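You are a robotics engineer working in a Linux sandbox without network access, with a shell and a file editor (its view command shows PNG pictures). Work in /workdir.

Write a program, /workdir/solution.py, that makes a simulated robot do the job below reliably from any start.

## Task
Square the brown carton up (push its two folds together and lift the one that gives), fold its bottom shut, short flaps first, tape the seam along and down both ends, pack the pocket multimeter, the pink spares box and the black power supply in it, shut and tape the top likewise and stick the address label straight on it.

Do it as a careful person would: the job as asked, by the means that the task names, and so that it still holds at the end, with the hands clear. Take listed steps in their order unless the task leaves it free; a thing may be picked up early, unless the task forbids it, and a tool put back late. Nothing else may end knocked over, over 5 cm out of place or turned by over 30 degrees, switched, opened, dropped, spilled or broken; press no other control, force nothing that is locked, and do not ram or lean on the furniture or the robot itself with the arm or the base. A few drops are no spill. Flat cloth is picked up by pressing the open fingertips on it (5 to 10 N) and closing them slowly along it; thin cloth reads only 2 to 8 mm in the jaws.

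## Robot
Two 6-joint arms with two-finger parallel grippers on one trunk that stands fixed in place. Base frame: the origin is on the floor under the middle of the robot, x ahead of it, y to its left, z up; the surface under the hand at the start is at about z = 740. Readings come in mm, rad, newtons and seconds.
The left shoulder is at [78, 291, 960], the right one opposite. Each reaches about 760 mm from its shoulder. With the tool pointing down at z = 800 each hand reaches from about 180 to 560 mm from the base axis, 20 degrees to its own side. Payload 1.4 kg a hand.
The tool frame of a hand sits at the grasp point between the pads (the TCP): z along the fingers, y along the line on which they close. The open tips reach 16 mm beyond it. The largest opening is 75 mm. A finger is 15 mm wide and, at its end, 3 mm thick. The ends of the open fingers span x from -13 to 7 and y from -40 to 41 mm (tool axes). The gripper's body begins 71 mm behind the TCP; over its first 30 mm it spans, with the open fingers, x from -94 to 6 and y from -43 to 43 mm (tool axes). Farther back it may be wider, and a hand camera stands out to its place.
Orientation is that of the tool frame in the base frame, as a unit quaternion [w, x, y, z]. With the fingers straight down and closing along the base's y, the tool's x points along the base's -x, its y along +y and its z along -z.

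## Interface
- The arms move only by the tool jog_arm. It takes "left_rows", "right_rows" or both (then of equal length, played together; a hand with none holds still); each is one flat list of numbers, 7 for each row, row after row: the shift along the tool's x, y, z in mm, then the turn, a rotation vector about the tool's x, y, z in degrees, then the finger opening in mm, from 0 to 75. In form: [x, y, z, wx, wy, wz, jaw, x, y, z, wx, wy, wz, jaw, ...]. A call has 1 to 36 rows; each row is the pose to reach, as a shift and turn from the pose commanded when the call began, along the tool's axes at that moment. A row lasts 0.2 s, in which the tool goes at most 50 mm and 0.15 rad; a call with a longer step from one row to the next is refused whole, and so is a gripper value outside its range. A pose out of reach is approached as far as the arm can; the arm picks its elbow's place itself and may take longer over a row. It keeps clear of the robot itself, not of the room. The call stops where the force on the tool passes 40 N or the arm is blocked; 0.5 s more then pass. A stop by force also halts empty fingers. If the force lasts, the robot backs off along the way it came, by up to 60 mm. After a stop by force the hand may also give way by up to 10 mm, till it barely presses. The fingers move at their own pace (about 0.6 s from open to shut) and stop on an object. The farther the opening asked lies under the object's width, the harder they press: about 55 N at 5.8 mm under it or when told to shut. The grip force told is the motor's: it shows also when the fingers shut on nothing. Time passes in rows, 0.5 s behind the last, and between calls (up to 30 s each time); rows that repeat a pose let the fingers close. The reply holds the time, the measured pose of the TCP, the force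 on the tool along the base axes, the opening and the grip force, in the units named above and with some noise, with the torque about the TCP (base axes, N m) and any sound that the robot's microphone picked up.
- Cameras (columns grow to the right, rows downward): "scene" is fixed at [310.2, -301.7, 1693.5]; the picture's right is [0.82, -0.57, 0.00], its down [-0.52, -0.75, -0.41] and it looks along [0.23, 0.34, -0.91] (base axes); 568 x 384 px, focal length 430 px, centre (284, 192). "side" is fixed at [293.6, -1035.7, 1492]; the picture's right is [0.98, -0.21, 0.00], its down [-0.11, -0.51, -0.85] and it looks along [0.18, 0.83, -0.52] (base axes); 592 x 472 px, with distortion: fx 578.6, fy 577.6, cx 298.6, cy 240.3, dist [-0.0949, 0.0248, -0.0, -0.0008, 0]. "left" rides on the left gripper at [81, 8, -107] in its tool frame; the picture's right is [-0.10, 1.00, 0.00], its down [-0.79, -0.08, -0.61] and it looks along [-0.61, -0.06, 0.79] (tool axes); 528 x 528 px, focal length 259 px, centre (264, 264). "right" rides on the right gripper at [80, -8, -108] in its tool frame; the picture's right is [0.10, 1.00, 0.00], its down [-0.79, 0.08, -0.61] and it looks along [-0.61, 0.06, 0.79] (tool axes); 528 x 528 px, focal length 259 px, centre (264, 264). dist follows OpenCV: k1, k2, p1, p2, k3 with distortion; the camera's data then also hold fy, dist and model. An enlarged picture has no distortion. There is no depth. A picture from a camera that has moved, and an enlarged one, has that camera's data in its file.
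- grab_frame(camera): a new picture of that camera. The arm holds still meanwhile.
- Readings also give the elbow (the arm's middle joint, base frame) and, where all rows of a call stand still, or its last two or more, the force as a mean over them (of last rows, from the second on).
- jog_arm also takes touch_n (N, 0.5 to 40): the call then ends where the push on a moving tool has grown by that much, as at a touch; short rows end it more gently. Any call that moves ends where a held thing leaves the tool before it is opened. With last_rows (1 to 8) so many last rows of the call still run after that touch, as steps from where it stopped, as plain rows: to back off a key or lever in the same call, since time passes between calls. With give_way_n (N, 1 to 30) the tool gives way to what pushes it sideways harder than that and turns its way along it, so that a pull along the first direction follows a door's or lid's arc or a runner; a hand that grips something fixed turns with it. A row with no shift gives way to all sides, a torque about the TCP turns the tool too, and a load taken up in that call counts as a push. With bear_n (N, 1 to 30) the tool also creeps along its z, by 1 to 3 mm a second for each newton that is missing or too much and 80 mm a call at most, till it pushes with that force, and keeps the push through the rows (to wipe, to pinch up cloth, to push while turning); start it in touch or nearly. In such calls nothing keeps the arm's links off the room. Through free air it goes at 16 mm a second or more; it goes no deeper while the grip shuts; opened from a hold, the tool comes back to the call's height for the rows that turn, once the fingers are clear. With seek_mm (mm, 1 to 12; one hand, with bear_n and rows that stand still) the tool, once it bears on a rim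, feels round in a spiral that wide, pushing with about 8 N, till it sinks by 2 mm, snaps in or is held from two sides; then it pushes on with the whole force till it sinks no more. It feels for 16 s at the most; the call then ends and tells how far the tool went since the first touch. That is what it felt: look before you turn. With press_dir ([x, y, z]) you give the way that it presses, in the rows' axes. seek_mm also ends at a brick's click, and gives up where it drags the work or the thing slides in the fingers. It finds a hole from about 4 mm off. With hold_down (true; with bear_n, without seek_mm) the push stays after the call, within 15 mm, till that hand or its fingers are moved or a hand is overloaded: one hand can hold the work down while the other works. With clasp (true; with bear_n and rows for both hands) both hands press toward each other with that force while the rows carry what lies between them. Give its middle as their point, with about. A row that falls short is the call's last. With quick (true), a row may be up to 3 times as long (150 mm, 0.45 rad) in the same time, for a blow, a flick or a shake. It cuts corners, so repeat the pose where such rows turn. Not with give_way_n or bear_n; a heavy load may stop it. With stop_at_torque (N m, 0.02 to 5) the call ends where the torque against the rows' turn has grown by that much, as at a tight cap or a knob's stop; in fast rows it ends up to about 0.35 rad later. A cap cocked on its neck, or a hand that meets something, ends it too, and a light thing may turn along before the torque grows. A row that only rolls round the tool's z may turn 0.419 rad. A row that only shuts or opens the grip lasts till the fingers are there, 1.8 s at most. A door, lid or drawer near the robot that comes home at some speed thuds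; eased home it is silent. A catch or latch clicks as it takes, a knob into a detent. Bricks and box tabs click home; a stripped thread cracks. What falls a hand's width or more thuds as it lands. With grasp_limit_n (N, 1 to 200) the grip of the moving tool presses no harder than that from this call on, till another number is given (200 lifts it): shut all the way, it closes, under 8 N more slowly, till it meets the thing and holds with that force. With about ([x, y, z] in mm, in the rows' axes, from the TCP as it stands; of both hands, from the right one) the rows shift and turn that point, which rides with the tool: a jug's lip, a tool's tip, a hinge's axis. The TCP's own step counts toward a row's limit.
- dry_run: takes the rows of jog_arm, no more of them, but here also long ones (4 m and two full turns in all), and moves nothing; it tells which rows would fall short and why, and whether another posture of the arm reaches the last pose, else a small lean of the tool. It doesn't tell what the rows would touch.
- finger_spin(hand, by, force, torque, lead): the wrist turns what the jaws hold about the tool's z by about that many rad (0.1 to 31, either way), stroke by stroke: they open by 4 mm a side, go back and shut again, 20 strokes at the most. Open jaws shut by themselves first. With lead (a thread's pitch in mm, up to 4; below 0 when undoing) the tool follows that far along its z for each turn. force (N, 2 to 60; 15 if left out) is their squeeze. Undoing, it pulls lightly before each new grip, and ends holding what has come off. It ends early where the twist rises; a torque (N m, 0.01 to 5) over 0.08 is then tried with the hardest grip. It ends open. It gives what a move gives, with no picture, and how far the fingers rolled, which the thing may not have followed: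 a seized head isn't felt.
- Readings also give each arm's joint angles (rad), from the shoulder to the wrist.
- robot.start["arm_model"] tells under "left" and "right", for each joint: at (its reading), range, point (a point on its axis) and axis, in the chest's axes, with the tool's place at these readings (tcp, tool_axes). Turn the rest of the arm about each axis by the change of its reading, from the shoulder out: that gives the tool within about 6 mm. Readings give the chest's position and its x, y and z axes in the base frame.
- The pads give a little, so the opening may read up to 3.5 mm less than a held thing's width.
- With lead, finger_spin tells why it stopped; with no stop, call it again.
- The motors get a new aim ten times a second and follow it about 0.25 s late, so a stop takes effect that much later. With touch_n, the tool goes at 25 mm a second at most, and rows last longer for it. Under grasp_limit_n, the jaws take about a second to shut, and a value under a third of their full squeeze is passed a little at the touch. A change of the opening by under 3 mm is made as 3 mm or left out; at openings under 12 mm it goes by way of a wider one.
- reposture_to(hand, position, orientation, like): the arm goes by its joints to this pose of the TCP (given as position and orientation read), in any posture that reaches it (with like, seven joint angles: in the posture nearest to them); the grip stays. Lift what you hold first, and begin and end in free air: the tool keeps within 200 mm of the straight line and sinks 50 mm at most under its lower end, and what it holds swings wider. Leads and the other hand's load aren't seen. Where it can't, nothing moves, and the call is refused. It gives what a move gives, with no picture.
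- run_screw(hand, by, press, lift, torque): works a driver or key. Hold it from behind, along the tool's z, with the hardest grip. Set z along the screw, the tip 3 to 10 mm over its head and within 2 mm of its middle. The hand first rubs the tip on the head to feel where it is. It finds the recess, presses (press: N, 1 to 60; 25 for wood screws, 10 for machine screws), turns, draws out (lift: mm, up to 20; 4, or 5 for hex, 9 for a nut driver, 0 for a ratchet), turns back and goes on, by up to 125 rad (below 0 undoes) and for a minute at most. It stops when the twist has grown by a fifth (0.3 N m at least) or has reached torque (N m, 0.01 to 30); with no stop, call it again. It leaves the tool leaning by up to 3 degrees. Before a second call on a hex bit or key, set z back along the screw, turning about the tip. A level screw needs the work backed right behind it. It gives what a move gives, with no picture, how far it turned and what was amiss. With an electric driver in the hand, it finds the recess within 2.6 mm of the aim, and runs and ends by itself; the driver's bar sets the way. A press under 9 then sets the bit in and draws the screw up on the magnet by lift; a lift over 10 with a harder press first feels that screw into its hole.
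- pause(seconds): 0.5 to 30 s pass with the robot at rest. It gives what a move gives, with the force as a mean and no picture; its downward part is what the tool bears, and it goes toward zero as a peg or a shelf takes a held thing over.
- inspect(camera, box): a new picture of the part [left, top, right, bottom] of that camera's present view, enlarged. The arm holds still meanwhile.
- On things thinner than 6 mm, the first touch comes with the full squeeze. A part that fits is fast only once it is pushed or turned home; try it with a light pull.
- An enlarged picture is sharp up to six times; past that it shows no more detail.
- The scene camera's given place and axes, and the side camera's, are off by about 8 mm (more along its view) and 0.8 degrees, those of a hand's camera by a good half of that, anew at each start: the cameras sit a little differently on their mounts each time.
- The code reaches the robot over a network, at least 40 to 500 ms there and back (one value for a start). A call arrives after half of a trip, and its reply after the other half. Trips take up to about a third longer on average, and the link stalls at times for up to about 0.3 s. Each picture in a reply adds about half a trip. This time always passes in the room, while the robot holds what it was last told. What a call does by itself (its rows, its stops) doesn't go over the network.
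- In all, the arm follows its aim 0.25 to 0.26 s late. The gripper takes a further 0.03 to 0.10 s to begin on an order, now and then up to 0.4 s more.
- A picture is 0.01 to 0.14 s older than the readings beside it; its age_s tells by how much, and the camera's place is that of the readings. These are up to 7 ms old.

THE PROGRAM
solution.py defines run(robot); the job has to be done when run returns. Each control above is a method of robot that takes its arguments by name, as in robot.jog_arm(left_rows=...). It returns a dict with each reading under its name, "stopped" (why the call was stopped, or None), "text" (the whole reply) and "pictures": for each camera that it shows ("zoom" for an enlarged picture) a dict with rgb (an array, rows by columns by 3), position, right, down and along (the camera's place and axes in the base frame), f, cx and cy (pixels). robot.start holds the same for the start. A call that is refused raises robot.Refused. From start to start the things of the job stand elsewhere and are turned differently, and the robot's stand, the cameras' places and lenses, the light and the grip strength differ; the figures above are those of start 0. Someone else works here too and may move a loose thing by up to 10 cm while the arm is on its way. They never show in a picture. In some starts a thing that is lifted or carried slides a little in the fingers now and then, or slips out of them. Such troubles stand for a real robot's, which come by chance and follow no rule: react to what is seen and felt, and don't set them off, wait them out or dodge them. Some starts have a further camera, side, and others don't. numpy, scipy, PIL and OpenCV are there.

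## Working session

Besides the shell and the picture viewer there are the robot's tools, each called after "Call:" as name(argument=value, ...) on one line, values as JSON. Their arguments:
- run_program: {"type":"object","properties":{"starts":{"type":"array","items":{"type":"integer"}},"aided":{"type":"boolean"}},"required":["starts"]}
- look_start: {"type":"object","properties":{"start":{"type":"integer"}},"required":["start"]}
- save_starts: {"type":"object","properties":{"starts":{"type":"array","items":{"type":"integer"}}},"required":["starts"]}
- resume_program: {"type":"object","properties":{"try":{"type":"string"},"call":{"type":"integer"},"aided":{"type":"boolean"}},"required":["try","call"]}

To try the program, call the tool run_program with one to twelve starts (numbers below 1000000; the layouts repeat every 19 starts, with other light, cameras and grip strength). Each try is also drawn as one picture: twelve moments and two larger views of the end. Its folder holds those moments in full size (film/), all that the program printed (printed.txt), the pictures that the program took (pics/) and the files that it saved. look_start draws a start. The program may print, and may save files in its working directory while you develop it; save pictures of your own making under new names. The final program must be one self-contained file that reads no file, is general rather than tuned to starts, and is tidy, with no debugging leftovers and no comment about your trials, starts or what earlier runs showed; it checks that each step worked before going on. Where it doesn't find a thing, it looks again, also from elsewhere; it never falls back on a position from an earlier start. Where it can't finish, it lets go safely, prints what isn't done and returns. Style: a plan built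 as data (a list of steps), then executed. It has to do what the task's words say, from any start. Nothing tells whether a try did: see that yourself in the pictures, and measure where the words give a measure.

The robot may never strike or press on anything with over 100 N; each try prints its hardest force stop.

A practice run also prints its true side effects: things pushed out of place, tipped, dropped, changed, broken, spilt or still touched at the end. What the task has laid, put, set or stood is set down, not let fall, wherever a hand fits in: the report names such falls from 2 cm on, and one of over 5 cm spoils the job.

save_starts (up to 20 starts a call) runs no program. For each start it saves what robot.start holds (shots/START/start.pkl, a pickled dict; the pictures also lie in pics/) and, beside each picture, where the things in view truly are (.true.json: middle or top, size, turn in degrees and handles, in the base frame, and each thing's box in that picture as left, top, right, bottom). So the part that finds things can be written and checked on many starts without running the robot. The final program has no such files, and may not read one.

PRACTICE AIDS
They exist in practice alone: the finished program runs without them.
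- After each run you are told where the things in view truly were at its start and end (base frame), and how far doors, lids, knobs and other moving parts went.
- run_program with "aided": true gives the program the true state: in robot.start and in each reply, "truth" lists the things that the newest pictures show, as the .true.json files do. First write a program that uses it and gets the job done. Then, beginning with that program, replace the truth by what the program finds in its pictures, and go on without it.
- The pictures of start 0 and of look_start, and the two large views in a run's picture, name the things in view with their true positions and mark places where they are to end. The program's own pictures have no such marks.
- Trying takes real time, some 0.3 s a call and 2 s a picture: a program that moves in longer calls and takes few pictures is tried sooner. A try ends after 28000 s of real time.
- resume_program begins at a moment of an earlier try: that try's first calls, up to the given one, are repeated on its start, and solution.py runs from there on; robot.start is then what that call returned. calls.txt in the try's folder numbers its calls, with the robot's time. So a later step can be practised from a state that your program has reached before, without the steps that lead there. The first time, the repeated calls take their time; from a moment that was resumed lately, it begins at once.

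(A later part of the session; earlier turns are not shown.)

```bash
cd /workdir; sed -n 400,730p src/steps.py
```

```text
    stages = ((46, 4), (60, 6), (76, 6), (90, 6), (90, 22), (90, 45), (90, 65), (90, 80), (90, 92))
    job.left.use(TIP + vec(0, -far.jaw / 2, 0))
    keys = job.approach(lambda: flap_keys(job, (far, near), stages), job.follow_carton)
    t = job.box.t
    for key in keys[5:]:
        key["left"], key["left_push"] = key["left"] - t * 10 * (key is not keys[5]), -t * (key["right_push"] @ t) - UP * 11
    fold(job, keys, "long")
    rig.pause(10)
    rig.move(*[{"left": a["left"], "right": b["right"], "left_push": UP * 0, "right_push": UP * 0} for a, b in zip(keys[4:1:-1], keys[9:6:-1])],
             raised({"left": keys[2]["left"], "right": keys[7]["right"]}, 25), speed=80)
    job.left.use(TIP)
    job.know_carton(job.box.bent(near=52, far=52))
    job.see_carton(*SIDES, afresh=True)
    if min(job.box.folded["near"], job.box.folded["far"]) < 40:
        raise Trouble("a long flap still stands up")


def hold_flaps(job):
    """Press both long flaps flat with the left hand's open fingers, near the left end."""
    def key(angle, gap, force):
        box = job.box
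        _, y, z = box.pose.inv() @ (box.flap("far", angle) @ vec(0, CARD + gap, 56))
        return {"left": pointing(box.pose @ vec(-70, 0, z), box.u, 45), "left_jaw": 2 * y - 3, "left_push": -UP * force}

    job.approach(lambda: [{**key(44, 8, 0), **raised(key(44, 8, 0), 40)}], job.follow_carton)
    job.rig.move(key(44, 8, 0), key(52, 2, 0), key(64, 2, 6), key(80, 2, 12), key(90, 2, 15), speed=40)
    job.know_carton(job.box.bent(near=90, far=90))


def hold_aside(job, passing):
    """Take the left hand off the seam and let it steady the carton from the far side, clear of the roller's passing poses."""
    rig, box, hand = job.rig, job.box, job.left
    swept, others = np.vstack([job.right.balls(pose) for pose in passing]), rig.things("carton", "table")
    holds = [Pose(box.at(x, 57, CARD), rot(fingers, roll) @ frame(fingers, x=-box.u)) for x in (-80, -55) for roll in (-45, -20, 10)
             for fingers in (unit(box.u * a - box.t * b - UP) for a in (0.6, 0.9, 1.2) for b in (0.7, 1.0))]
    hold = max(holds, key=lambda pose: min(hand.reach(pose) / 0.25, apart(hand.balls(pose, 0), swept) / 15,
                                           clearance(hand.balls(pose, 0), others) / 12))
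    rig.move({"left": hand.goal + UP * 8, "left_push": UP * 0}, {"left": hand.goal + UP * 35 - box.u * 15}, speed=60)
    rig.travel("left", hold + UP * 35, 0)
    rig.move({"left": hold - UP * 3}, {"left_push": -UP * 19}, speed=50)


def roller_at(box, x, z, tilt):
    """The roller's pose in the plane of the seam; at tilt 0 the gun's nose points down, at more toward the carton's left."""
    return Pose(box.at(x, 0, z), frame(-box.t, x=-UP * cos(tilt) - box.u * sin(tilt)))


def tape(job):
    """One strip: up the right end, along the seam and down the left end."""
    rig, gun = job.rig, job.right
    wall, top, leg = LONG / 2 + CARD + 12, CARD + 12, -54

    def key(x, z, tilt, push=(0, 0)):
        return {"right": roller_at(job.box, x, z, tilt), "right_push": job.box.u * push[0] + UP * push[1]}

    def roll(*keys):
        rig.move(*keys, speed=40, rest=1)
        x, y, z = job.box.pose.inv() @ gun.pose.p - UP * job.box.rim
        note("tape", vec(x, y, z))
        return x, z

    lay_gun_ready(job)
    pick_up(job, gun, GUN, handle_grip())
    rig.travel("right", roller_at(job.box, wall + 50, 20, 12))
    hold_flaps(job)
    job.see_held(gun)
    roll(key(wall + 30, leg, 12), key(wall + 8, leg, 12))
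    roll(key(wall - 4, leg, 12), key(wall - 4, leg, 12, (-5, 0)))
    roll(key(wall - 4, -16, 12, (-5, 0.7)), key(wall - 4, -5, 12, (-4, 1)))
    roll(key(wall, 0, 12, (-1, 1)), key(wall - 3, top, 10, (-0.5, 0.5)), key(104, top + 5, 8))
    for _ in range(3):
        if norm(gun.miss) > 4:
            gun.trim()
            roll(key(104, top + 5, 8))
    roll(key(104, top - 2, 8), key(104, top - 2, 8, (0, -8)))
    gun.bias = np.zeros(6)
    roll(key(85, top, 3, (-1.3, -9)))
    roll(key(55, top, -5, (-1.3, -9)), key(10, top, -10, (-1.3, -9)))
    hold_aside(job, [key(*k)["right"] for k in ((15, top, -10), (-45, top, -28), (-90, top, -50), (-wall, top, -58), (-wall, leg, -58))])
    _, on_top = roll(key(-45, top, -28, (-1.5, -9)), key(-90, top, -50, (-1.5, -7)))
    for x in range(-98, -190, -7):
        if roll(key(x, top, -58, (-1.5, -7)))[1] < on_top - 10:
            break
    roll(key(2 - wall, -8, -58), key(2 - wall, -8, -58, (6.5, 0)))
    roll(key(2 - wall, leg, -58, (6.5, 0)))
    roll(key(-wall - 15, leg - 2, -50), key(-wall - 30, leg - 4, -30), key(-wall - 80, leg - 4, -20))
    rig.move({"right": gun.goal + UP * 110}, speed=120)
    rig.move({"left": job.left.goal + UP * 10, "left_push": UP * 0}, {"left": job.left.goal @ Pose((0, 0, -60))}, speed=80)
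    put_down(job, gun, job.places[GUN])
    check_tape(job)
    job.taped.add(job.box.rim)


def check_tape(job):
    """Each hand looks at its end of the carton: there has to be tape all along the seam and down both ends."""
    seen = collections.defaultdict(list)
    for _ in range(3):
        for side, s in zip(SIDES, (-1, 1)):
            job.step_back(side, job.box.at(s * 80), 260, (30, 55), bearing(-s * job.box.u) + vec(-35, 35))
        job.see_carton(*SIDES)
        box = job.box
        parts = {"seam": ([box.at(x, 0, CARD) for x in range(-98, 99, 14)], UP),
                 **{side + " end": ([box.at(s * (LONG / 2 + CARD), 0, z) for z in (-14, -24, -34)], s * box.u) for side, s in zip(SIDES, (-1, 1))}}
        for view, (name, (points, outward)) in itertools.product([job.snapshot(side) for side in SIDES], parts.items()):
            seen[name].append(tape_shows(view, box, np.array(points), outward))
        best = {name: np.fmax.reduce(rows) for name, rows in seen.items()}
        note("orange", *(v * 10 for v in best.values()))
        if all(np.all(v > 0.14) for v in best.values()):
            return
    for name, v in best.items():
        if np.any(v < 0.14):
            raise Trouble(f"there is tape missing on the {name}")


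def clasp_keys(job, stages):
    """Keys for the closed fingertips of both hands at the carton's end walls; a stage is (carton, point on its axis, gap, force)."""
    keys = []
    for box, point, gap, force in stages:
        key = {}
        for side, s in zip(SIDES, (1, -1)):
            want = pointing(point - box.u * s * (LONG / 2 + CARD + max(gap, 2)), box.u * s, 66)
            want = job.rig.hands[side].ease(want, 0, near=keys[-1][side] if keys else None, carton=box.boxes())
            key[side], key[side + "_push"] = want - box.u * s * min(gap - 2, 0), box.u * s * force
        keys.append(key)
    return keys


def slide_carton(job):
    """Clasp the standing carton by its ends and slide it to the work place."""
    stage = lambda box, gap, force: (box, box.at(0, 0, -40), gap, force)
    job.approach(lambda: clasp_keys(job, [stage(job.box, 40, 0)]), job.see_carton)
    box = job.box
    moved = lambda part: box.moved(box.pose.toward(job.work[box.rim], part))
    keys = clasp_keys(job, [stage(box, 15, 0), stage(box, -4, 0), *(stage(moved(k / 4), -4, 6) for k in range(5)),
                            stage(moved(1), 0, 0), stage(moved(1), 30, 0)])
    job.rig.move(*keys[:-2], speed=40, turn=15)
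    for hand in (job.left, job.right):
        hand.trim(moved(1).u)
    job.rig.move(keys[-3], rest=3)
    note("slid")
    job.left.bias = job.right.bias = np.zeros(6)
    job.rig.move(*keys[-2:], speed=60)
    job.know_carton(moved(1))
    job.see_carton(*SIDES, afresh=True)


def lay_down(job):
    """Clasp the carton off its middle and lift it: it swings between the fingertips, and is set down with its taped end away."""
    rig, clasp, others = job.rig, vec(0, -40, 113), job.rig.things("carton", "table")
    job.approach(lambda: clasp_keys(job, [(job.box, job.box.pose @ clasp, 40, 0)]), job.follow_carton)
    box, work = job.box, job.work[ON_BOTTOM]
    outline = np.vstack([fence(LONG, HIGH + FLAP, z, 4) - (0, FLAP / 2, 0, 0) for z in (10, 80, 160)])
    spots = [level(work @ vec(0, ahead, 0), yaw) for ahead in range(0, 71, 10) for yaw in (-50, -56, -62, -68)]
    end = lying(max(spots, key=lambda s: min(clearance(carried_along(s, outline), others), 20) - abs(s.p[0] - 470) / 8
                    - abs(bearing(s.R[:, 0]) + 62) / 3), ON_BOTTOM)
    first, last = box.pose @ clasp, end.pose @ vec(0, -clasp[1], ON_BOTTOM + FLAP - clasp[2])

    def stage(part, height, gap=-4, force=8):
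        point = (first + (last - first) * part) * vec(1, 1, 0) + UP * (TABLE + height)
        return box.moved(box.place.toward(end.place, part)), point, gap, force

    keys = clasp_keys(job, [stage(0, 113, 15, 0), stage(0, 113, -4, 0), stage(0, 113), stage(0.15, 140), stage(0.35, 170), stage(0.5, 180),
                            stage(0.75, 150), stage(1, 117), stage(1, 117, 0, 0), stage(1, 120, 30, 0)])
    for part in (keys[:3], keys[3:4], keys[4:6], keys[6:8], keys[8:]):
        rig.move(*part, speed=50, turn=20, rest=3)
        note("roll")
    job.know_carton(end)
    job.see_carton(*SIDES, afresh=True, or_else=[Carton(end.place, ON_BOTTOM)])


SLOTS = {"pocket multimeter": dict(x=-10, row=1, lean=-8, along=0),
         "pink spares box": dict(x=54, row=-1, lean=32, along=0),
         "black power supply": dict(x=-32, row=-1, lean=-16, along=20)}


def packing_grips(name):
    return [item_grip(name, SLOTS[name]["lean"], SLOTS[name]["along"], turn=turn) for turn in (0, 180)]


def packing_grip(job, name, place):
    return max(((grip_room(job.right, name, place @ g), g) for g in packing_grips(name)), key=lambda g: g[0])


def pack(job, name):
    """The right hand lays an item on the carton's floor; if need be, the item is first brought to where that hand gets at it."""
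    rig, hand, slot = job.rig, job.right, SLOTS[name]
    if packing_grip(job, name, job.places[name])[0] < 1:
        if not shift_item(job, name, *(lambda spot, least=least: packing_grip(job, name, spot)[0] > least for least in (1.8, 1.3))):
            raise Trouble(f"the {name} is out of reach")
    grip = packing_grip(job, name, job.places[name])[1]
    pick_up(job, hand, name, grip)
    turn = level((0, 0, 0), 0 if grip.R[0, 0] < 0 else 180)
    first, row = math.copysign(16, slot["lean"]), slot["row"] * (WIDE / 2 - ITEMS[name][1] / 2 - 10)

    def key(x, y, z, tilt):
        return {"right": job.box.pose @ Pose((slot["x"] + x - slot["along"], y, 2 * CARD + z), rot((1, 0, 0), tilt)) @ turn}

    job.approach(lambda: [key(first, 0, 200, 10)], job.follow_carton)
    job.see_held(hand)
    way = [key(first, 0, 190, 10), key(first, 0, 70, 4), key(-first / 4, 0, 62, 4), key(0, 0, 42, 0), key(0, row, 40, 14 * slot["row"])]
    for k in way:
        rig.move(k, speed=70)
        note("in")
    rig.move(key(0, row, 6, 14 * slot["row"]), speed=40)
    note("down", hand.width)
    job.see_held(hand)
    back = hand.tool.inv()
    release(job, hand, ITEMS[name][1] + 8)
    rig.move(*[{"right": k["right"] @ back} for k in way[::-1]], speed=90)
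    note("out")
    hand.use(TIP)
    job.packed.add(name)
    job.doubted.discard(name)
    job.snapshot("right")


def label_grip(swing, camera):
    """The fingertips in the label's axes, above and below the end that stands out from the feeder."""
    return PINCH @ level((0, 0, 0), swing) @ Pose((0, 0, 0), frame((0, 1, 0), x=(camera, 0, 0)))


def label_place(box):
    """Where the label's pinched end belongs: it lies along the seam, on the far flap."""
    return Pose(box.at(PINCH.p[1], 31, CARD), frame(UP, y=box.u))


def laying(box, slope, pitch):
    """The label's pinched end, pitched down, while its free end is at its place; the line between them has this slope."""
    return (label_place(box) + box.u * (97 - 95.5 * cos(slope)) + UP * 95.5 * sin(slope)).turned(box.t, pitch)


def laying_pitch(job, tool):
    """The least pitch at which the left hand can lay the label that it holds at this point, or None."""
    hand = job.left
    for pitch in range(25, 51, 5):
        poses = [laying(job.box, slope, pitch) @ tool.inv() @ hand.tool + UP * 25 * (slope > 40) for slope in (pitch / 5 + 4, 60)]
        if all(hand.reach(p) > 0.17 and clearance(arm_balls("left", p @ hand.tool.inv(), 0), job.rig.things()) > 6 for p in poses):
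            return pitch


def take_label(job):
    rig, hand, tools = job.rig, job.left, []

    def keys():
        place, ways = job.places[LABEL], itertools.product(range(15, 71, 5), range(-45, 31, 15), (-1, 1))
        for pitch, swing, camera in sorted(ways, key=lambda way: way[0] + abs(way[1]) / 2):
            tips, jaw = place @ label_grip(swing, camera).turned((-1, 0, 0), pitch), 18 + pitch / 2
            shifts = (0, 18 - 18 * cos(pitch), 18 * sin(pitch)), (0, 10, 45), (0, 0, 120)
            poses = [tips @ Pose((0, 0, -45)), tips, *(tips + place.R @ shift for shift in shifts)]
            tools.append(TIP @ label_grip(swing, camera).inv() @ PINCH)
            if all(hand.reach(p) > 0.17 and hand.room(p, jaw, but=(LABEL,), alone=True) > 8 for p in poses) and laying_pitch(job, tools[-1]):
                note("way", pitch, swing, camera, laying_pitch(job, tools[-1]))
                return [{"left": p, "left_jaw": jaw * (k < 2)} for k, p in enumerate(poses)]
        raise Trouble("the label is out of reach")

    _, around, shut, *peeled = job.approach(keys, lambda _: job.see(LABEL, "right", afresh=True))
    job.doubted.add(LABEL)
    rig.move(around, speed=40, rest=0)
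    rig.move(shut, speed=20, rest=5, grasp_limit_n=HOLDS[LABEL].force)
    note("pinched", hand.width)
    park(job, "right")
    rig.move(*peeled, speed=40)
    rig.world["feeder"] = rig.world[LABEL][:1]
    job.hold(hand, LABEL, PINCH @ tools[-1].inv())
    job.doubted.discard(LABEL)


def dab(job, along, jaw):
    """Keys by which the right hand presses straight down on the label; rubbing would drag the carton along."""
    want = pointing(label_place(job.box) @ vec(0, along, 2), -job.box.u, 20)
    pose = job.right.ease(want, jaw, axes=np.eye(3)[1:2] if jaw else np.eye(3), carton=job.box.boxes())
    return [{"right": pose + UP * 12, "right_jaw": jaw}, {"right": pose - UP * 4, "speed": 40},
            {"right_push": -UP * (7 + jaw / 16), "rows": 2}, {"rows": 4}, {"right_push": UP * 0, "rows": 2}, {"right": pose + UP * 12}]


def lay_label(job):
    """Set the label's free end down first and lay the rest after it; the right hand holds it while the left slips out."""
    rig, hand = job.rig, job.left

    def keys():
        pitch = laying_pitch(job, hand.tool) or 40
        way = [laying(job.box, slope, pitch) for slope in np.linspace(pitch + 18, pitch / 5, 6)]
        return [{"left": pose} for pose in (way[0] + UP * 30, *way)]

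    def see(_):
        job.step_back("right", hand.goal @ vec(0, 50, -30), 260, (15, 45))
        job.see_label_held()
        return job.see_carton("right")

    _, above, *down = job.approach(keys, see)
    far, middle = dab(job, 80, 0), dab(job, 45, 0)
    rig.travel("right", far[0]["right"] + UP * 40 + job.box.u * 20, 0)
    rig.move(above, speed=50)
    hand.trim()
    rig.move(*down, speed=30)
    note("laid")
    rig.move(*far, *middle[:4], speed=70)
    note("pressed")
    dsnap("pressed")
    hand.held = hand.carried = None
    job.labelled = 1
    rig.move({"left": hand.goal + UP * 6, "left_jaw": 14, "rows": 4}, {"left": hand.goal @ Pose((0, -60, 6))}, speed=25)
    hand.use(TIP)
    rig.move(*middle[4:], speed=70)
    note("away")


def press_label(job):
    """Press the label down, along its middle and its edges, and see that it lies flat and straight."""
    park(job, "left")
    job.approach(lambda: [raised(dab(job, 40, 0)[0], 70)], job.see_carton)
    for jaw, spots in ((0, (-7, 12, 31, 50, 69, 88)), (54, (80, 40, 0))):
        job.rig.move(*(key for along in spots for key in dab(job, along, jaw)), speed=70)
        note("dabbed")
    for side in SIDES:
        job.step_back(side, job.box.at(), 270, (30, 50))
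    job.see_carton(*SIDES)
    place = label_place(job.box)
    sighting, bends = locate_label([job.snapshot(side) for side in SIDES], place, 0)
    note("label", sighting.edges * 100, (place.inv() @ sighting.found).p, np.degrees(rotvec(place.R.T @ sighting.found.R)), bends)
    if not sighting.sure or max(np.abs(bends)) > 6 or max(np.divide(place.gap(sighting.found), (15, 6))) > 1:
        raise Trouble("the label does not lie flat and straight")
    job.labelled = 2
```

```bash
cd /workdir; cat src/look.py src/find.py
```

```text
EYE = Pose((81, 0, -107), rot((0, -1, 0), 20))
SURVEY = {"left": [(300, 200), (480, 240), (620, 150), (340, 0), (560, 20), (420, -150), (640, -130)],
          "right": [(430, -590), (600, -520), (300, -330), (640, -300), (400, -130), (640, -100), (500, 60)]}
UNKNOWN = [block(ORIGIN, (150, 1100), (-900, 900), (TABLE, TABLE + 90)),
           block(ORIGIN, (615, 1100), (-900, 900), (TABLE, TABLE + 280))]


def viewpoints(hand, target, distance, dice, slant=(0, 50), toward=(0, 360), count=10):
    """Free poses from which the hand's camera looks at a target; slant and toward are ranges for the line of sight."""
    poses = []
    for _ in range(600):
        lean = dice.uniform(*slant)
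        sight = heading(dice.uniform(*toward)) * sin(lean) - UP * cos(lean)
        eye = Pose(target - sight * distance * dice.uniform(0.8, 1.2), frame(sight, x=heading(dice.uniform(0, 360)) + UP * 0.3))
        pose = eye @ EYE.inv() @ hand.tool
        if hand.reach(pose) > 0.25 and hand.room(pose, 75) > 25:
            poses.append(pose)
            if len(poses) == count:
                break
    return poses


def survey_poses(hand, dice):
    """Poses that show all of the hand's side of the table, with the joints as differently bent as can be, in a short round."""
    chosen = [hand.goal]
    for x, y in SURVEY[hand.side] * 2:
        bent = np.array([hand.joints(p) for p in chosen])
        novelty = lambda pose: np.min(np.linalg.norm((bent - hand.joints(pose)) * vec(1.3, 1, 1, 1, 1, 0.5), axis=1))
        chosen += sorted(viewpoints(hand, vec(x, y, TABLE), 380, dice, count=6), key=novelty)[-1:]
    route = [chosen.pop(0)]
    while chosen:
        chosen.sort(key=lambda pose: norm((hand.joints(pose) - hand.joints(route[-1])) * SWEEP))
        route.append(chosen.pop(0))
    return route[1:]


class Job:
    """The robot, and what is known about the things on the table."""

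    def __init__(self, rig):
        self.rig, self.left, self.right = rig, rig.left, rig.right
        self.places, self.box, self.dice, self.attempt = {}, None, np.random.default_rng(1), 0
        self.edge = self.brink = self.work = self.kept_free = self.gun_home = None
        self.doubted, self.taped, self.packed = set(), set(), set()
        self.tidy, self.labelled = False, 0

    def know(self, name, place):
        self.places[name], self.rig.world[name] = place, [b.at(place) for b in BODIES[name]]

    def know_carton(self, box):
        self.box, self.rig.world["carton"] = box, box.boxes()
        self.rig.world.pop(FLAT, None)
        self.doubted.discard(FLAT)

    def hold(self, hand, name, grip):
        """The hand has a thing in its fingers; grip is the TCP in the thing's axes."""
        self.rig.world.pop(name, None)
        hand.held, hand.carried = name, carried_along(grip.inv(), HOLDS[name].balls)
        hand.use(grip.inv() @ HOLDS[name].point, HOLDS[name].load)

    def still_holds(self, hand):
        return hand.width > HOLDS[hand.held].width - 10

    def see_held(self, hand):
        """Find how the thing lies in the fingers now, and go by that if it has slid."""
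        if not self.still_holds(hand):
            raise Trouble(f"the {hand.held} has slipped out of the fingers")
        grip = HOLDS[hand.held].point @ hand.tool.inv()
        sighting = locate_held(self.snapshot(hand.side, bare=True), CLOSE_LOOKS[hand.held], hand.pose @ hand.tool.inv(), grip)
        note("held", sighting.edges * 100, (sighting.found.inv() @ grip).p, np.degrees(rotvec(sighting.found.R.T @ grip.R))[1])
        if sighting.sure and max(grip.gap(sighting.found)) > 4:
            self.hold(hand, hand.held, sighting.found)

    def see_label_held(self):
        """Find, with the right hand's camera, how the label hangs in the left hand's fingers."""
        hand = self.left
        sighting, bends = locate_label([self.snapshot("right", bare=True)], hand.pose, 12)
        note("hangs", sighting.edges * 100, (hand.pose.inv() @ sighting.found).p, np.degrees(rotvec(hand.pose.R.T @ sighting.found.R))[2], bends)
        if not sighting.sure:
            raise Trouble("the label is not to be seen in the fingers")
        hand.use(hand.tool @ hand.pose.inv() @ sighting.found)

    def snapshot(self, side, bare=False):
        rig, hand = self.rig, self.rig.hands[side]
        picture = rig.robot.grab_frame(camera=side)["pictures"][side]
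        balls = np.vstack([arm_balls(h.side, h.pose @ h.tool.inv(), h.width, None if bare else h.carried) for h in rig.hands.values()])
        return View(picture, side, hand.read, hand.pose @ hand.tool.inv(), hand.flaws.slip, balls)

    def step_back(self, side, target, distance, slant=(15, 50), toward=(0, 360)):
        """Bring a hand's camera to a near-by place from which the other arm does not hide the target."""
        hand, other = self.rig.hands[side], self.right if side == "left" else self.left

        def cost(pose):
            sight = string_of_balls(target, (pose @ hand.tool.inv() @ EYE).p, 40)
            return norm((hand.joints(pose) - hand.joints(hand.goal)) * SWEEP) - 8 * min(apart(sight, other.balls()), 30)

        poses = viewpoints(hand, target, distance, self.dice, slant, toward)
        if poses:
            self.rig.travel(side, min(poses, key=cost))

    def glances(self, target, distance, sides, afresh):
        """Views of a target and how widely to search them: from where the hands are, then from farther and farther off."""
        if not afresh:
            yield [self.snapshot(side) for side in sides], 120, 30
        for factor, reach, turn in ((1, 120, 30), (1.1, 160, 60), (1.3, 260, 180)):
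            for side in sides:
                self.step_back(side, target, distance * factor)
            yield [self.snapshot(side) for side in sides], reach, turn

    def see(self, name, *sides, afresh=False):
        """Find a thing anew; returns how far it is from where it was thought to be."""
        old, others = self.places[name], self.rig.things(name, "table")
        for views, reach, turn in self.glances(self.rig.world[name][0].pose.p, 380 if name == FLAT else 300, sides, afresh):
            sighting = locate(views, LOOKS[name], old, reach, turn, others)
            if sighting.sure:
                self.know(name, sighting.found)
                self.doubted.discard(name)
                return norm(np.multiply(old.gap(sighting.found), (1, 2)))
        raise Trouble(f"the {name} is not to be seen")

    def see_carton(self, *sides, afresh=False, or_else=(), trust=1.0):
        """Find the opened carton anew, as it is thought to be or else in one of the other given ways."""
        old, others = self.box, self.rig.things("carton", "table")
        for views, reach, turn in self.glances(old.place.p + UP * 110, 370, sides, afresh):
            sighting = max((locate_carton(views, box, reach, min(turn, 90), others, trust) for box in (old, *or_else)),
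                           key=lambda s: s.merit)
            if sighting.sure and sighting.edges > 0.33:
                self.know_carton(sighting.found)
                return norm(np.multiply(old.pose.gap(self.box.pose), (1, 2)))
        raise Trouble("the carton is not to be seen")

    def in_place(self):
        """Whether the carton stands where the hands can work on it."""
        work, place = self.work[self.box.rim], self.box.place
        nearer = (work @ vec(-310, 0, 0) - place @ vec(-310, 0, 0))[0] if self.box.rim == ON_BOTTOM and len(self.taped) < 2 else 0
        return self.box.stands and max(np.divide(work.gap(place), (28, 10))) < 1 and nearer < 13

    def follow_carton(self, *sides):
        moved = self.see_carton(*sides)
        if moved > 10 and not self.in_place():
            raise Trouble("the carton has been moved")
        return moved

    def approach(self, keys_for, see):
        """Bring the hands to the first of some keys, look again from there, and follow if the thing has moved."""
        moved = math.inf
        for _ in range(5):
            keys = keys_for()
            sides = [side for side in SIDES if side in keys[0]]
            for side in sides:
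                self.rig.travel(side, keys[0][side], keys[0].get(side + "_jaw", 0))
            if moved < 10:
                return keys
            moved = see(*sides)
        raise Trouble("the thing does not stay in its place")


def survey(job):
    """Look the table over from many sides, learn from that how the arms differ from their readings, and find the things."""
    rig, views = job.rig, []
    rig.world["unknown"] = UNKNOWN
    park(job, *SIDES)
    for side in SIDES:
        for pose in survey_poses(rig.hands[side], job.dice):
            rig.travel(side, pose, 75)
            views.append(job.snapshot(side))
        park(job, side)
    flaws = calibrate(views)

    def find(name):
        for view in views:
            view.pose = view.place(flaws[view.side])
        x, y, *reach = ZONES[name]
        sighting = locate(views, LOOKS[name], level((x, y, TABLE), -90), reach, 90 if name in (*ITEMS, LEAFLET) else 180)
        if not sighting.sure:
            raise Trouble(f"the {name} is not to be seen")
        return sighting.found

    flat = find(FLAT)
    shape = lambda x: LOOKS[FLAT].at(flat @ level(x[:3], x[3]))
    (_, _, rise, _), _ = refine(best_views(views, shape(np.zeros(4)), 16), shape, np.zeros(4), (5, 5, 5, 1))
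    for side, hand in rig.hands.items():
        flaws[side].base = flaws[side].base - UP * rise
        hand.flaws = flaws[side]
        hand.goal = hand.pose
    for name in LOOKS:
        job.know(name, find(name))
    (job.edge, job.brink), job.gun_home = table_edges(views), job.places[GUN]
    del rig.world["unknown"]
LOOKS = {
    FLAT: Outline(flat_carton(ORIGIN), wood=np.add(border(330, 210, 10), (75, 0, 0))),
    "pocket multimeter": Outline([brick(101, 50, 22)], step=7, yellow=border(100, 50, 22), black=border(50, 30, 22)),
    "pink spares box": Outline([brick(90, 50, 28)], step=7, pink=border(84, 45, 28)),
    "black power supply": Outline([brick(78, 43, 28.5)], step=7, black=border(68, 34, 28.5), wood=border(100, 66, 28.5)),
    LABEL: Outline(lines=loop(rectangle(77, 116, LABEL_HEIGHT)), step=7, white=border(68, 106, LABEL_HEIGHT),
                   black=[(x, y, LABEL_HEIGHT) for x in (-50, 50) for y in range(-20, 80, 15)]),
    GUN: Outline([block(ORIGIN, (-186, -62), (-36, -15), (17, 43))], step=9,
                 lines=loop(circle(UP * 55, 37, 24)) + loop(circle(UP * 55, 53.7, 32)) + loop(circle(vec(103, -61, 57), 12, 10)),
                 orange=circle(UP * 55, 45, 10), blue=circle(UP * 55, 26, 6) + [(x, -25, 45) for x in range(-175, -70, 15)]),
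    LEAFLET: Outline(lines=loop([SHEET @ (x, 0, z) for x, z in ((-210, 0), (210, 0), (210, 300), (-210, 300))]),
                     white=[(x, 8, 10) for x in range(-200, 201, 25)],
                     wood=[(x, -14, 0) for x in range(-200, 201, 50)] + [(x, 8, 10) for x in (-230, -220, 220, 230)] * 2)}
CLOSE_LOOKS = {**{name: Outline(LOOKS[name].boxes, step=3) for name in ITEMS},
               GUN: Outline(LOOKS[GUN].boxes, loop(circle(UP * 55, 37, 120)) + loop(circle(UP * 55, 53.7, 160)), step=2)}
ZONES = {**dict.fromkeys([*ITEMS, LABEL], (470, 80, 300, 300)),
         FLAT: (420, -150, 240, 280), GUN: (480, -480, 260, 280), LEAFLET: (700, -200, 220, 320)}


class Sighting:
    """Where a thing seems to be, how clear its edges and its colours are there, and how loosely the edges fix it."""

    def __init__(self, found, edges, colours, doubt):
        self.found, self.edges, self.colours, self.doubt = found, edges, colours, max(doubt[:3])
        self.merit = edges + colours - self.doubt / 5
        self.sure = edges > 0.27 and colours > (0.3 if edges < 0.75 else 0.1) and self.doubt < 1.2


def best_views(views, outline, count=8):
    middle = outline.points.mean(0)
    return sorted(views, key=lambda v: -v.shows(outline.points, ()).mean() / norm(v.pose.p - middle))[:count]


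def locate(views, outline, place, reach, turn, others=()):
    """Search and fit a rigid thing."""
    sightings = []
    for spot in [place] + search(views, outline, place, reach, turn):
        near, put = best_views(views, outline.at(spot)), lambda x: spot @ level((x[0], x[1], 0), x[2])
        x, doubt = refine(near, lambda x: outline.at(put(x)), (0, 0, 0), (6, 6, 4), others)
        sightings.append(Sighting(put(x), *clearness(near, outline.at(put(x)), others), doubt))
    return max(sightings, key=lambda s: s.merit)


def locate_held(view, outline, tcp, grip):
    """How a thing lies in the fingers, as the TCP in its axes: it can have slid along the pads and turned between them."""
    held, sightings = lambda x: Pose((x[0], x[3], x[1]), rot((0, 1, 0), x[2])) @ grip.inv(), []
    shape = lambda x: outline.at(tcp @ held(x))
    for seed in itertools.product((0, -9, 9), repeat=3):
        x, doubt = refine([view], shape, (*seed, 0), (3, 3, 3, 1), (), (12, 8, 5, 3, 2))
        sightings.append(Sighting(held(x).inv(), clearness([view], shape(x))[0] - norm(x) / 150, 1.0, doubt / 5))
    return max(sightings, key=lambda s: s.edges)


def locate_label(views, pinch, droop):
    """Fit the label as a strip that bends along its length: the pose of its pinched end, and its bends."""
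    end = lambda x: pinch @ level(x[:3], x[3])

    def shape(x):
        spine = [end(x).turned(-end(x).R[:, 0], x[4]) @ Pose((0, -57 - PINCH.p[1], 0))]
        for bend in (*x[5:], 0):
            spine.append(spine[-1] @ Pose((0, 38, 0), rot((-1, 0, 0), bend)))
        rim = [p @ vec(38, 0, 0) for p in spine] + [p @ vec(-38, 0, 0) for p in spine[::-1]]
        return Outline(lines=loop(rim), step=5, white=[p @ vec(side, y, 0) for p in spine[:-1] for side in (-34, 34) for y in (10, 28)])

    fits = []
    for across, along, yaw in itertools.product((0, -10, 10), (0, -8, 8), (0, -12, 12)):
        x = (across, along, 0, yaw, 0, droop, droop / 4)
        for widths in ((9, 6, 4), (4, 3), (2, 1.5)):
            x, doubt = refine(views, shape, x, (5, 5, 1, 4, 2, 6, 5), (), widths)
        fits.append((Sighting(end(x), *clearness(views, shape(x)), doubt / 3), x[4:]))
        if fits[-1][0].edges > 0.78:
            break
    return max(fits, key=lambda fit: fit[0].edges)


def locate_carton(views, box, reach, turn, others=(), trust=1.0):
    """Search and fit the opened carton, with its skew and the angles of its upper flaps; trust is how sure those are."""
    stance, sightings = box.place.inv() @ box.pose, []
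    for spot in [box.place] + search(views, Outline(box.moved(stance).boxes()), box.place, reach, turn, 2):
        def put(x):
            place = spot @ level((x[0], x[1], 0), x[2])
            return Carton(place if box.stands else lying(place, box.rim, x[3]).pose, box.rim, x[3], **dict(zip(box.folded, x[4:])))

        shape = lambda x: Outline(put(x).boxes(), step=10)
        spread = [6, 6, 3, 3] + [6 if name in box.loose() else 2 for name in box.folded]
        x, _ = refine(views, shape, [0, 0, 0, box.skew, *box.folded.values()], spread, others, (7, 5, 4, 3))
        found = put(x).bent(**box.folded)
        for name in box.loose() if trust == 1 else ("far", "near", *SIDES):
            if name not in SIDES or found.folded["far"] < 15:
                found = found.bent(**{name: flap_angle(views, found, name, others, trust)})
        x, doubt = refine(views, shape, [*x[:4], *found.folded.values()], spread, others, (2.5, 2, 1.5, 1.2))
        sightings.append(Sighting(put(x), *clearness(views, shape(x), others), doubt))
    return max(sightings, key=lambda s: s.merit - box.place.gap(s.found.place)[0] / 2000)


def flap_angle(views, box, name, others, trust):
    """The angle at which the edges of a flap show best, its free edge above all; in doubt, the one that is expected."""
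    others = [*others, *(b for b in box.boxes() if np.any(b.pose.p != box.leaf(name).pose.p))]

    def merit(angle):
        leaf = box.leaf(name, angle)
        end = Outline(lines=[leaf.pose @ (leaf.half * [(-1, y, 1), (1, y, 1)]) for y in (-1, 1)], step=8)
        shown = (clearness(views, end, [leaf, *others])[0] + clearness(views, Outline([leaf], step=8), others)[0]) / 1.5
        return shown - trust * np.clip(abs(angle - box.folded[name]) - 5, 0, 25) / 100

    return max(np.arange(0.0, 110.0 if name in SIDES else 91.0, 2.5), key=merit)


def tape_shows(view, box, points, outward):
    """How much more orange these points of the seam are than the card beside them; nan where the view does not tell."""
    across = points + np.multiply.outer((-8, 8, -46, 46), box.t)[:, None]
    hue = view.sample(view.project(across), view.shade) @ (1, 0, -1)
    seen = np.all([view.shows(row, box.boxes()) for row in across], axis=0) & (unit(view.pose.p - points.mean(0)) @ outward > 0.25)
    return np.where(seen, hue[:2].min(0) - hue[2:].min(0), np.nan)


def table_edges(views):
    """How far ahead the table begins, and how far to the left it ends."""
    def wooden(low, size, share, axis):
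        return np.quantile(plan(views, low, size, TABLE, ["wood"])["wood"][..., 0], share, axis=axis) > 0.4

    near = 130 + PIXEL * np.argmax(np.cumsum(0.5 - np.append(False, wooden(vec(130, -400), (200, 300), 0.5, 0))))
    return near, 150 + PIXEL * np.argmax(np.cumsum(wooden(vec(near + 20, 150), (190, 150), 0.75, 1) - 0.5))
```

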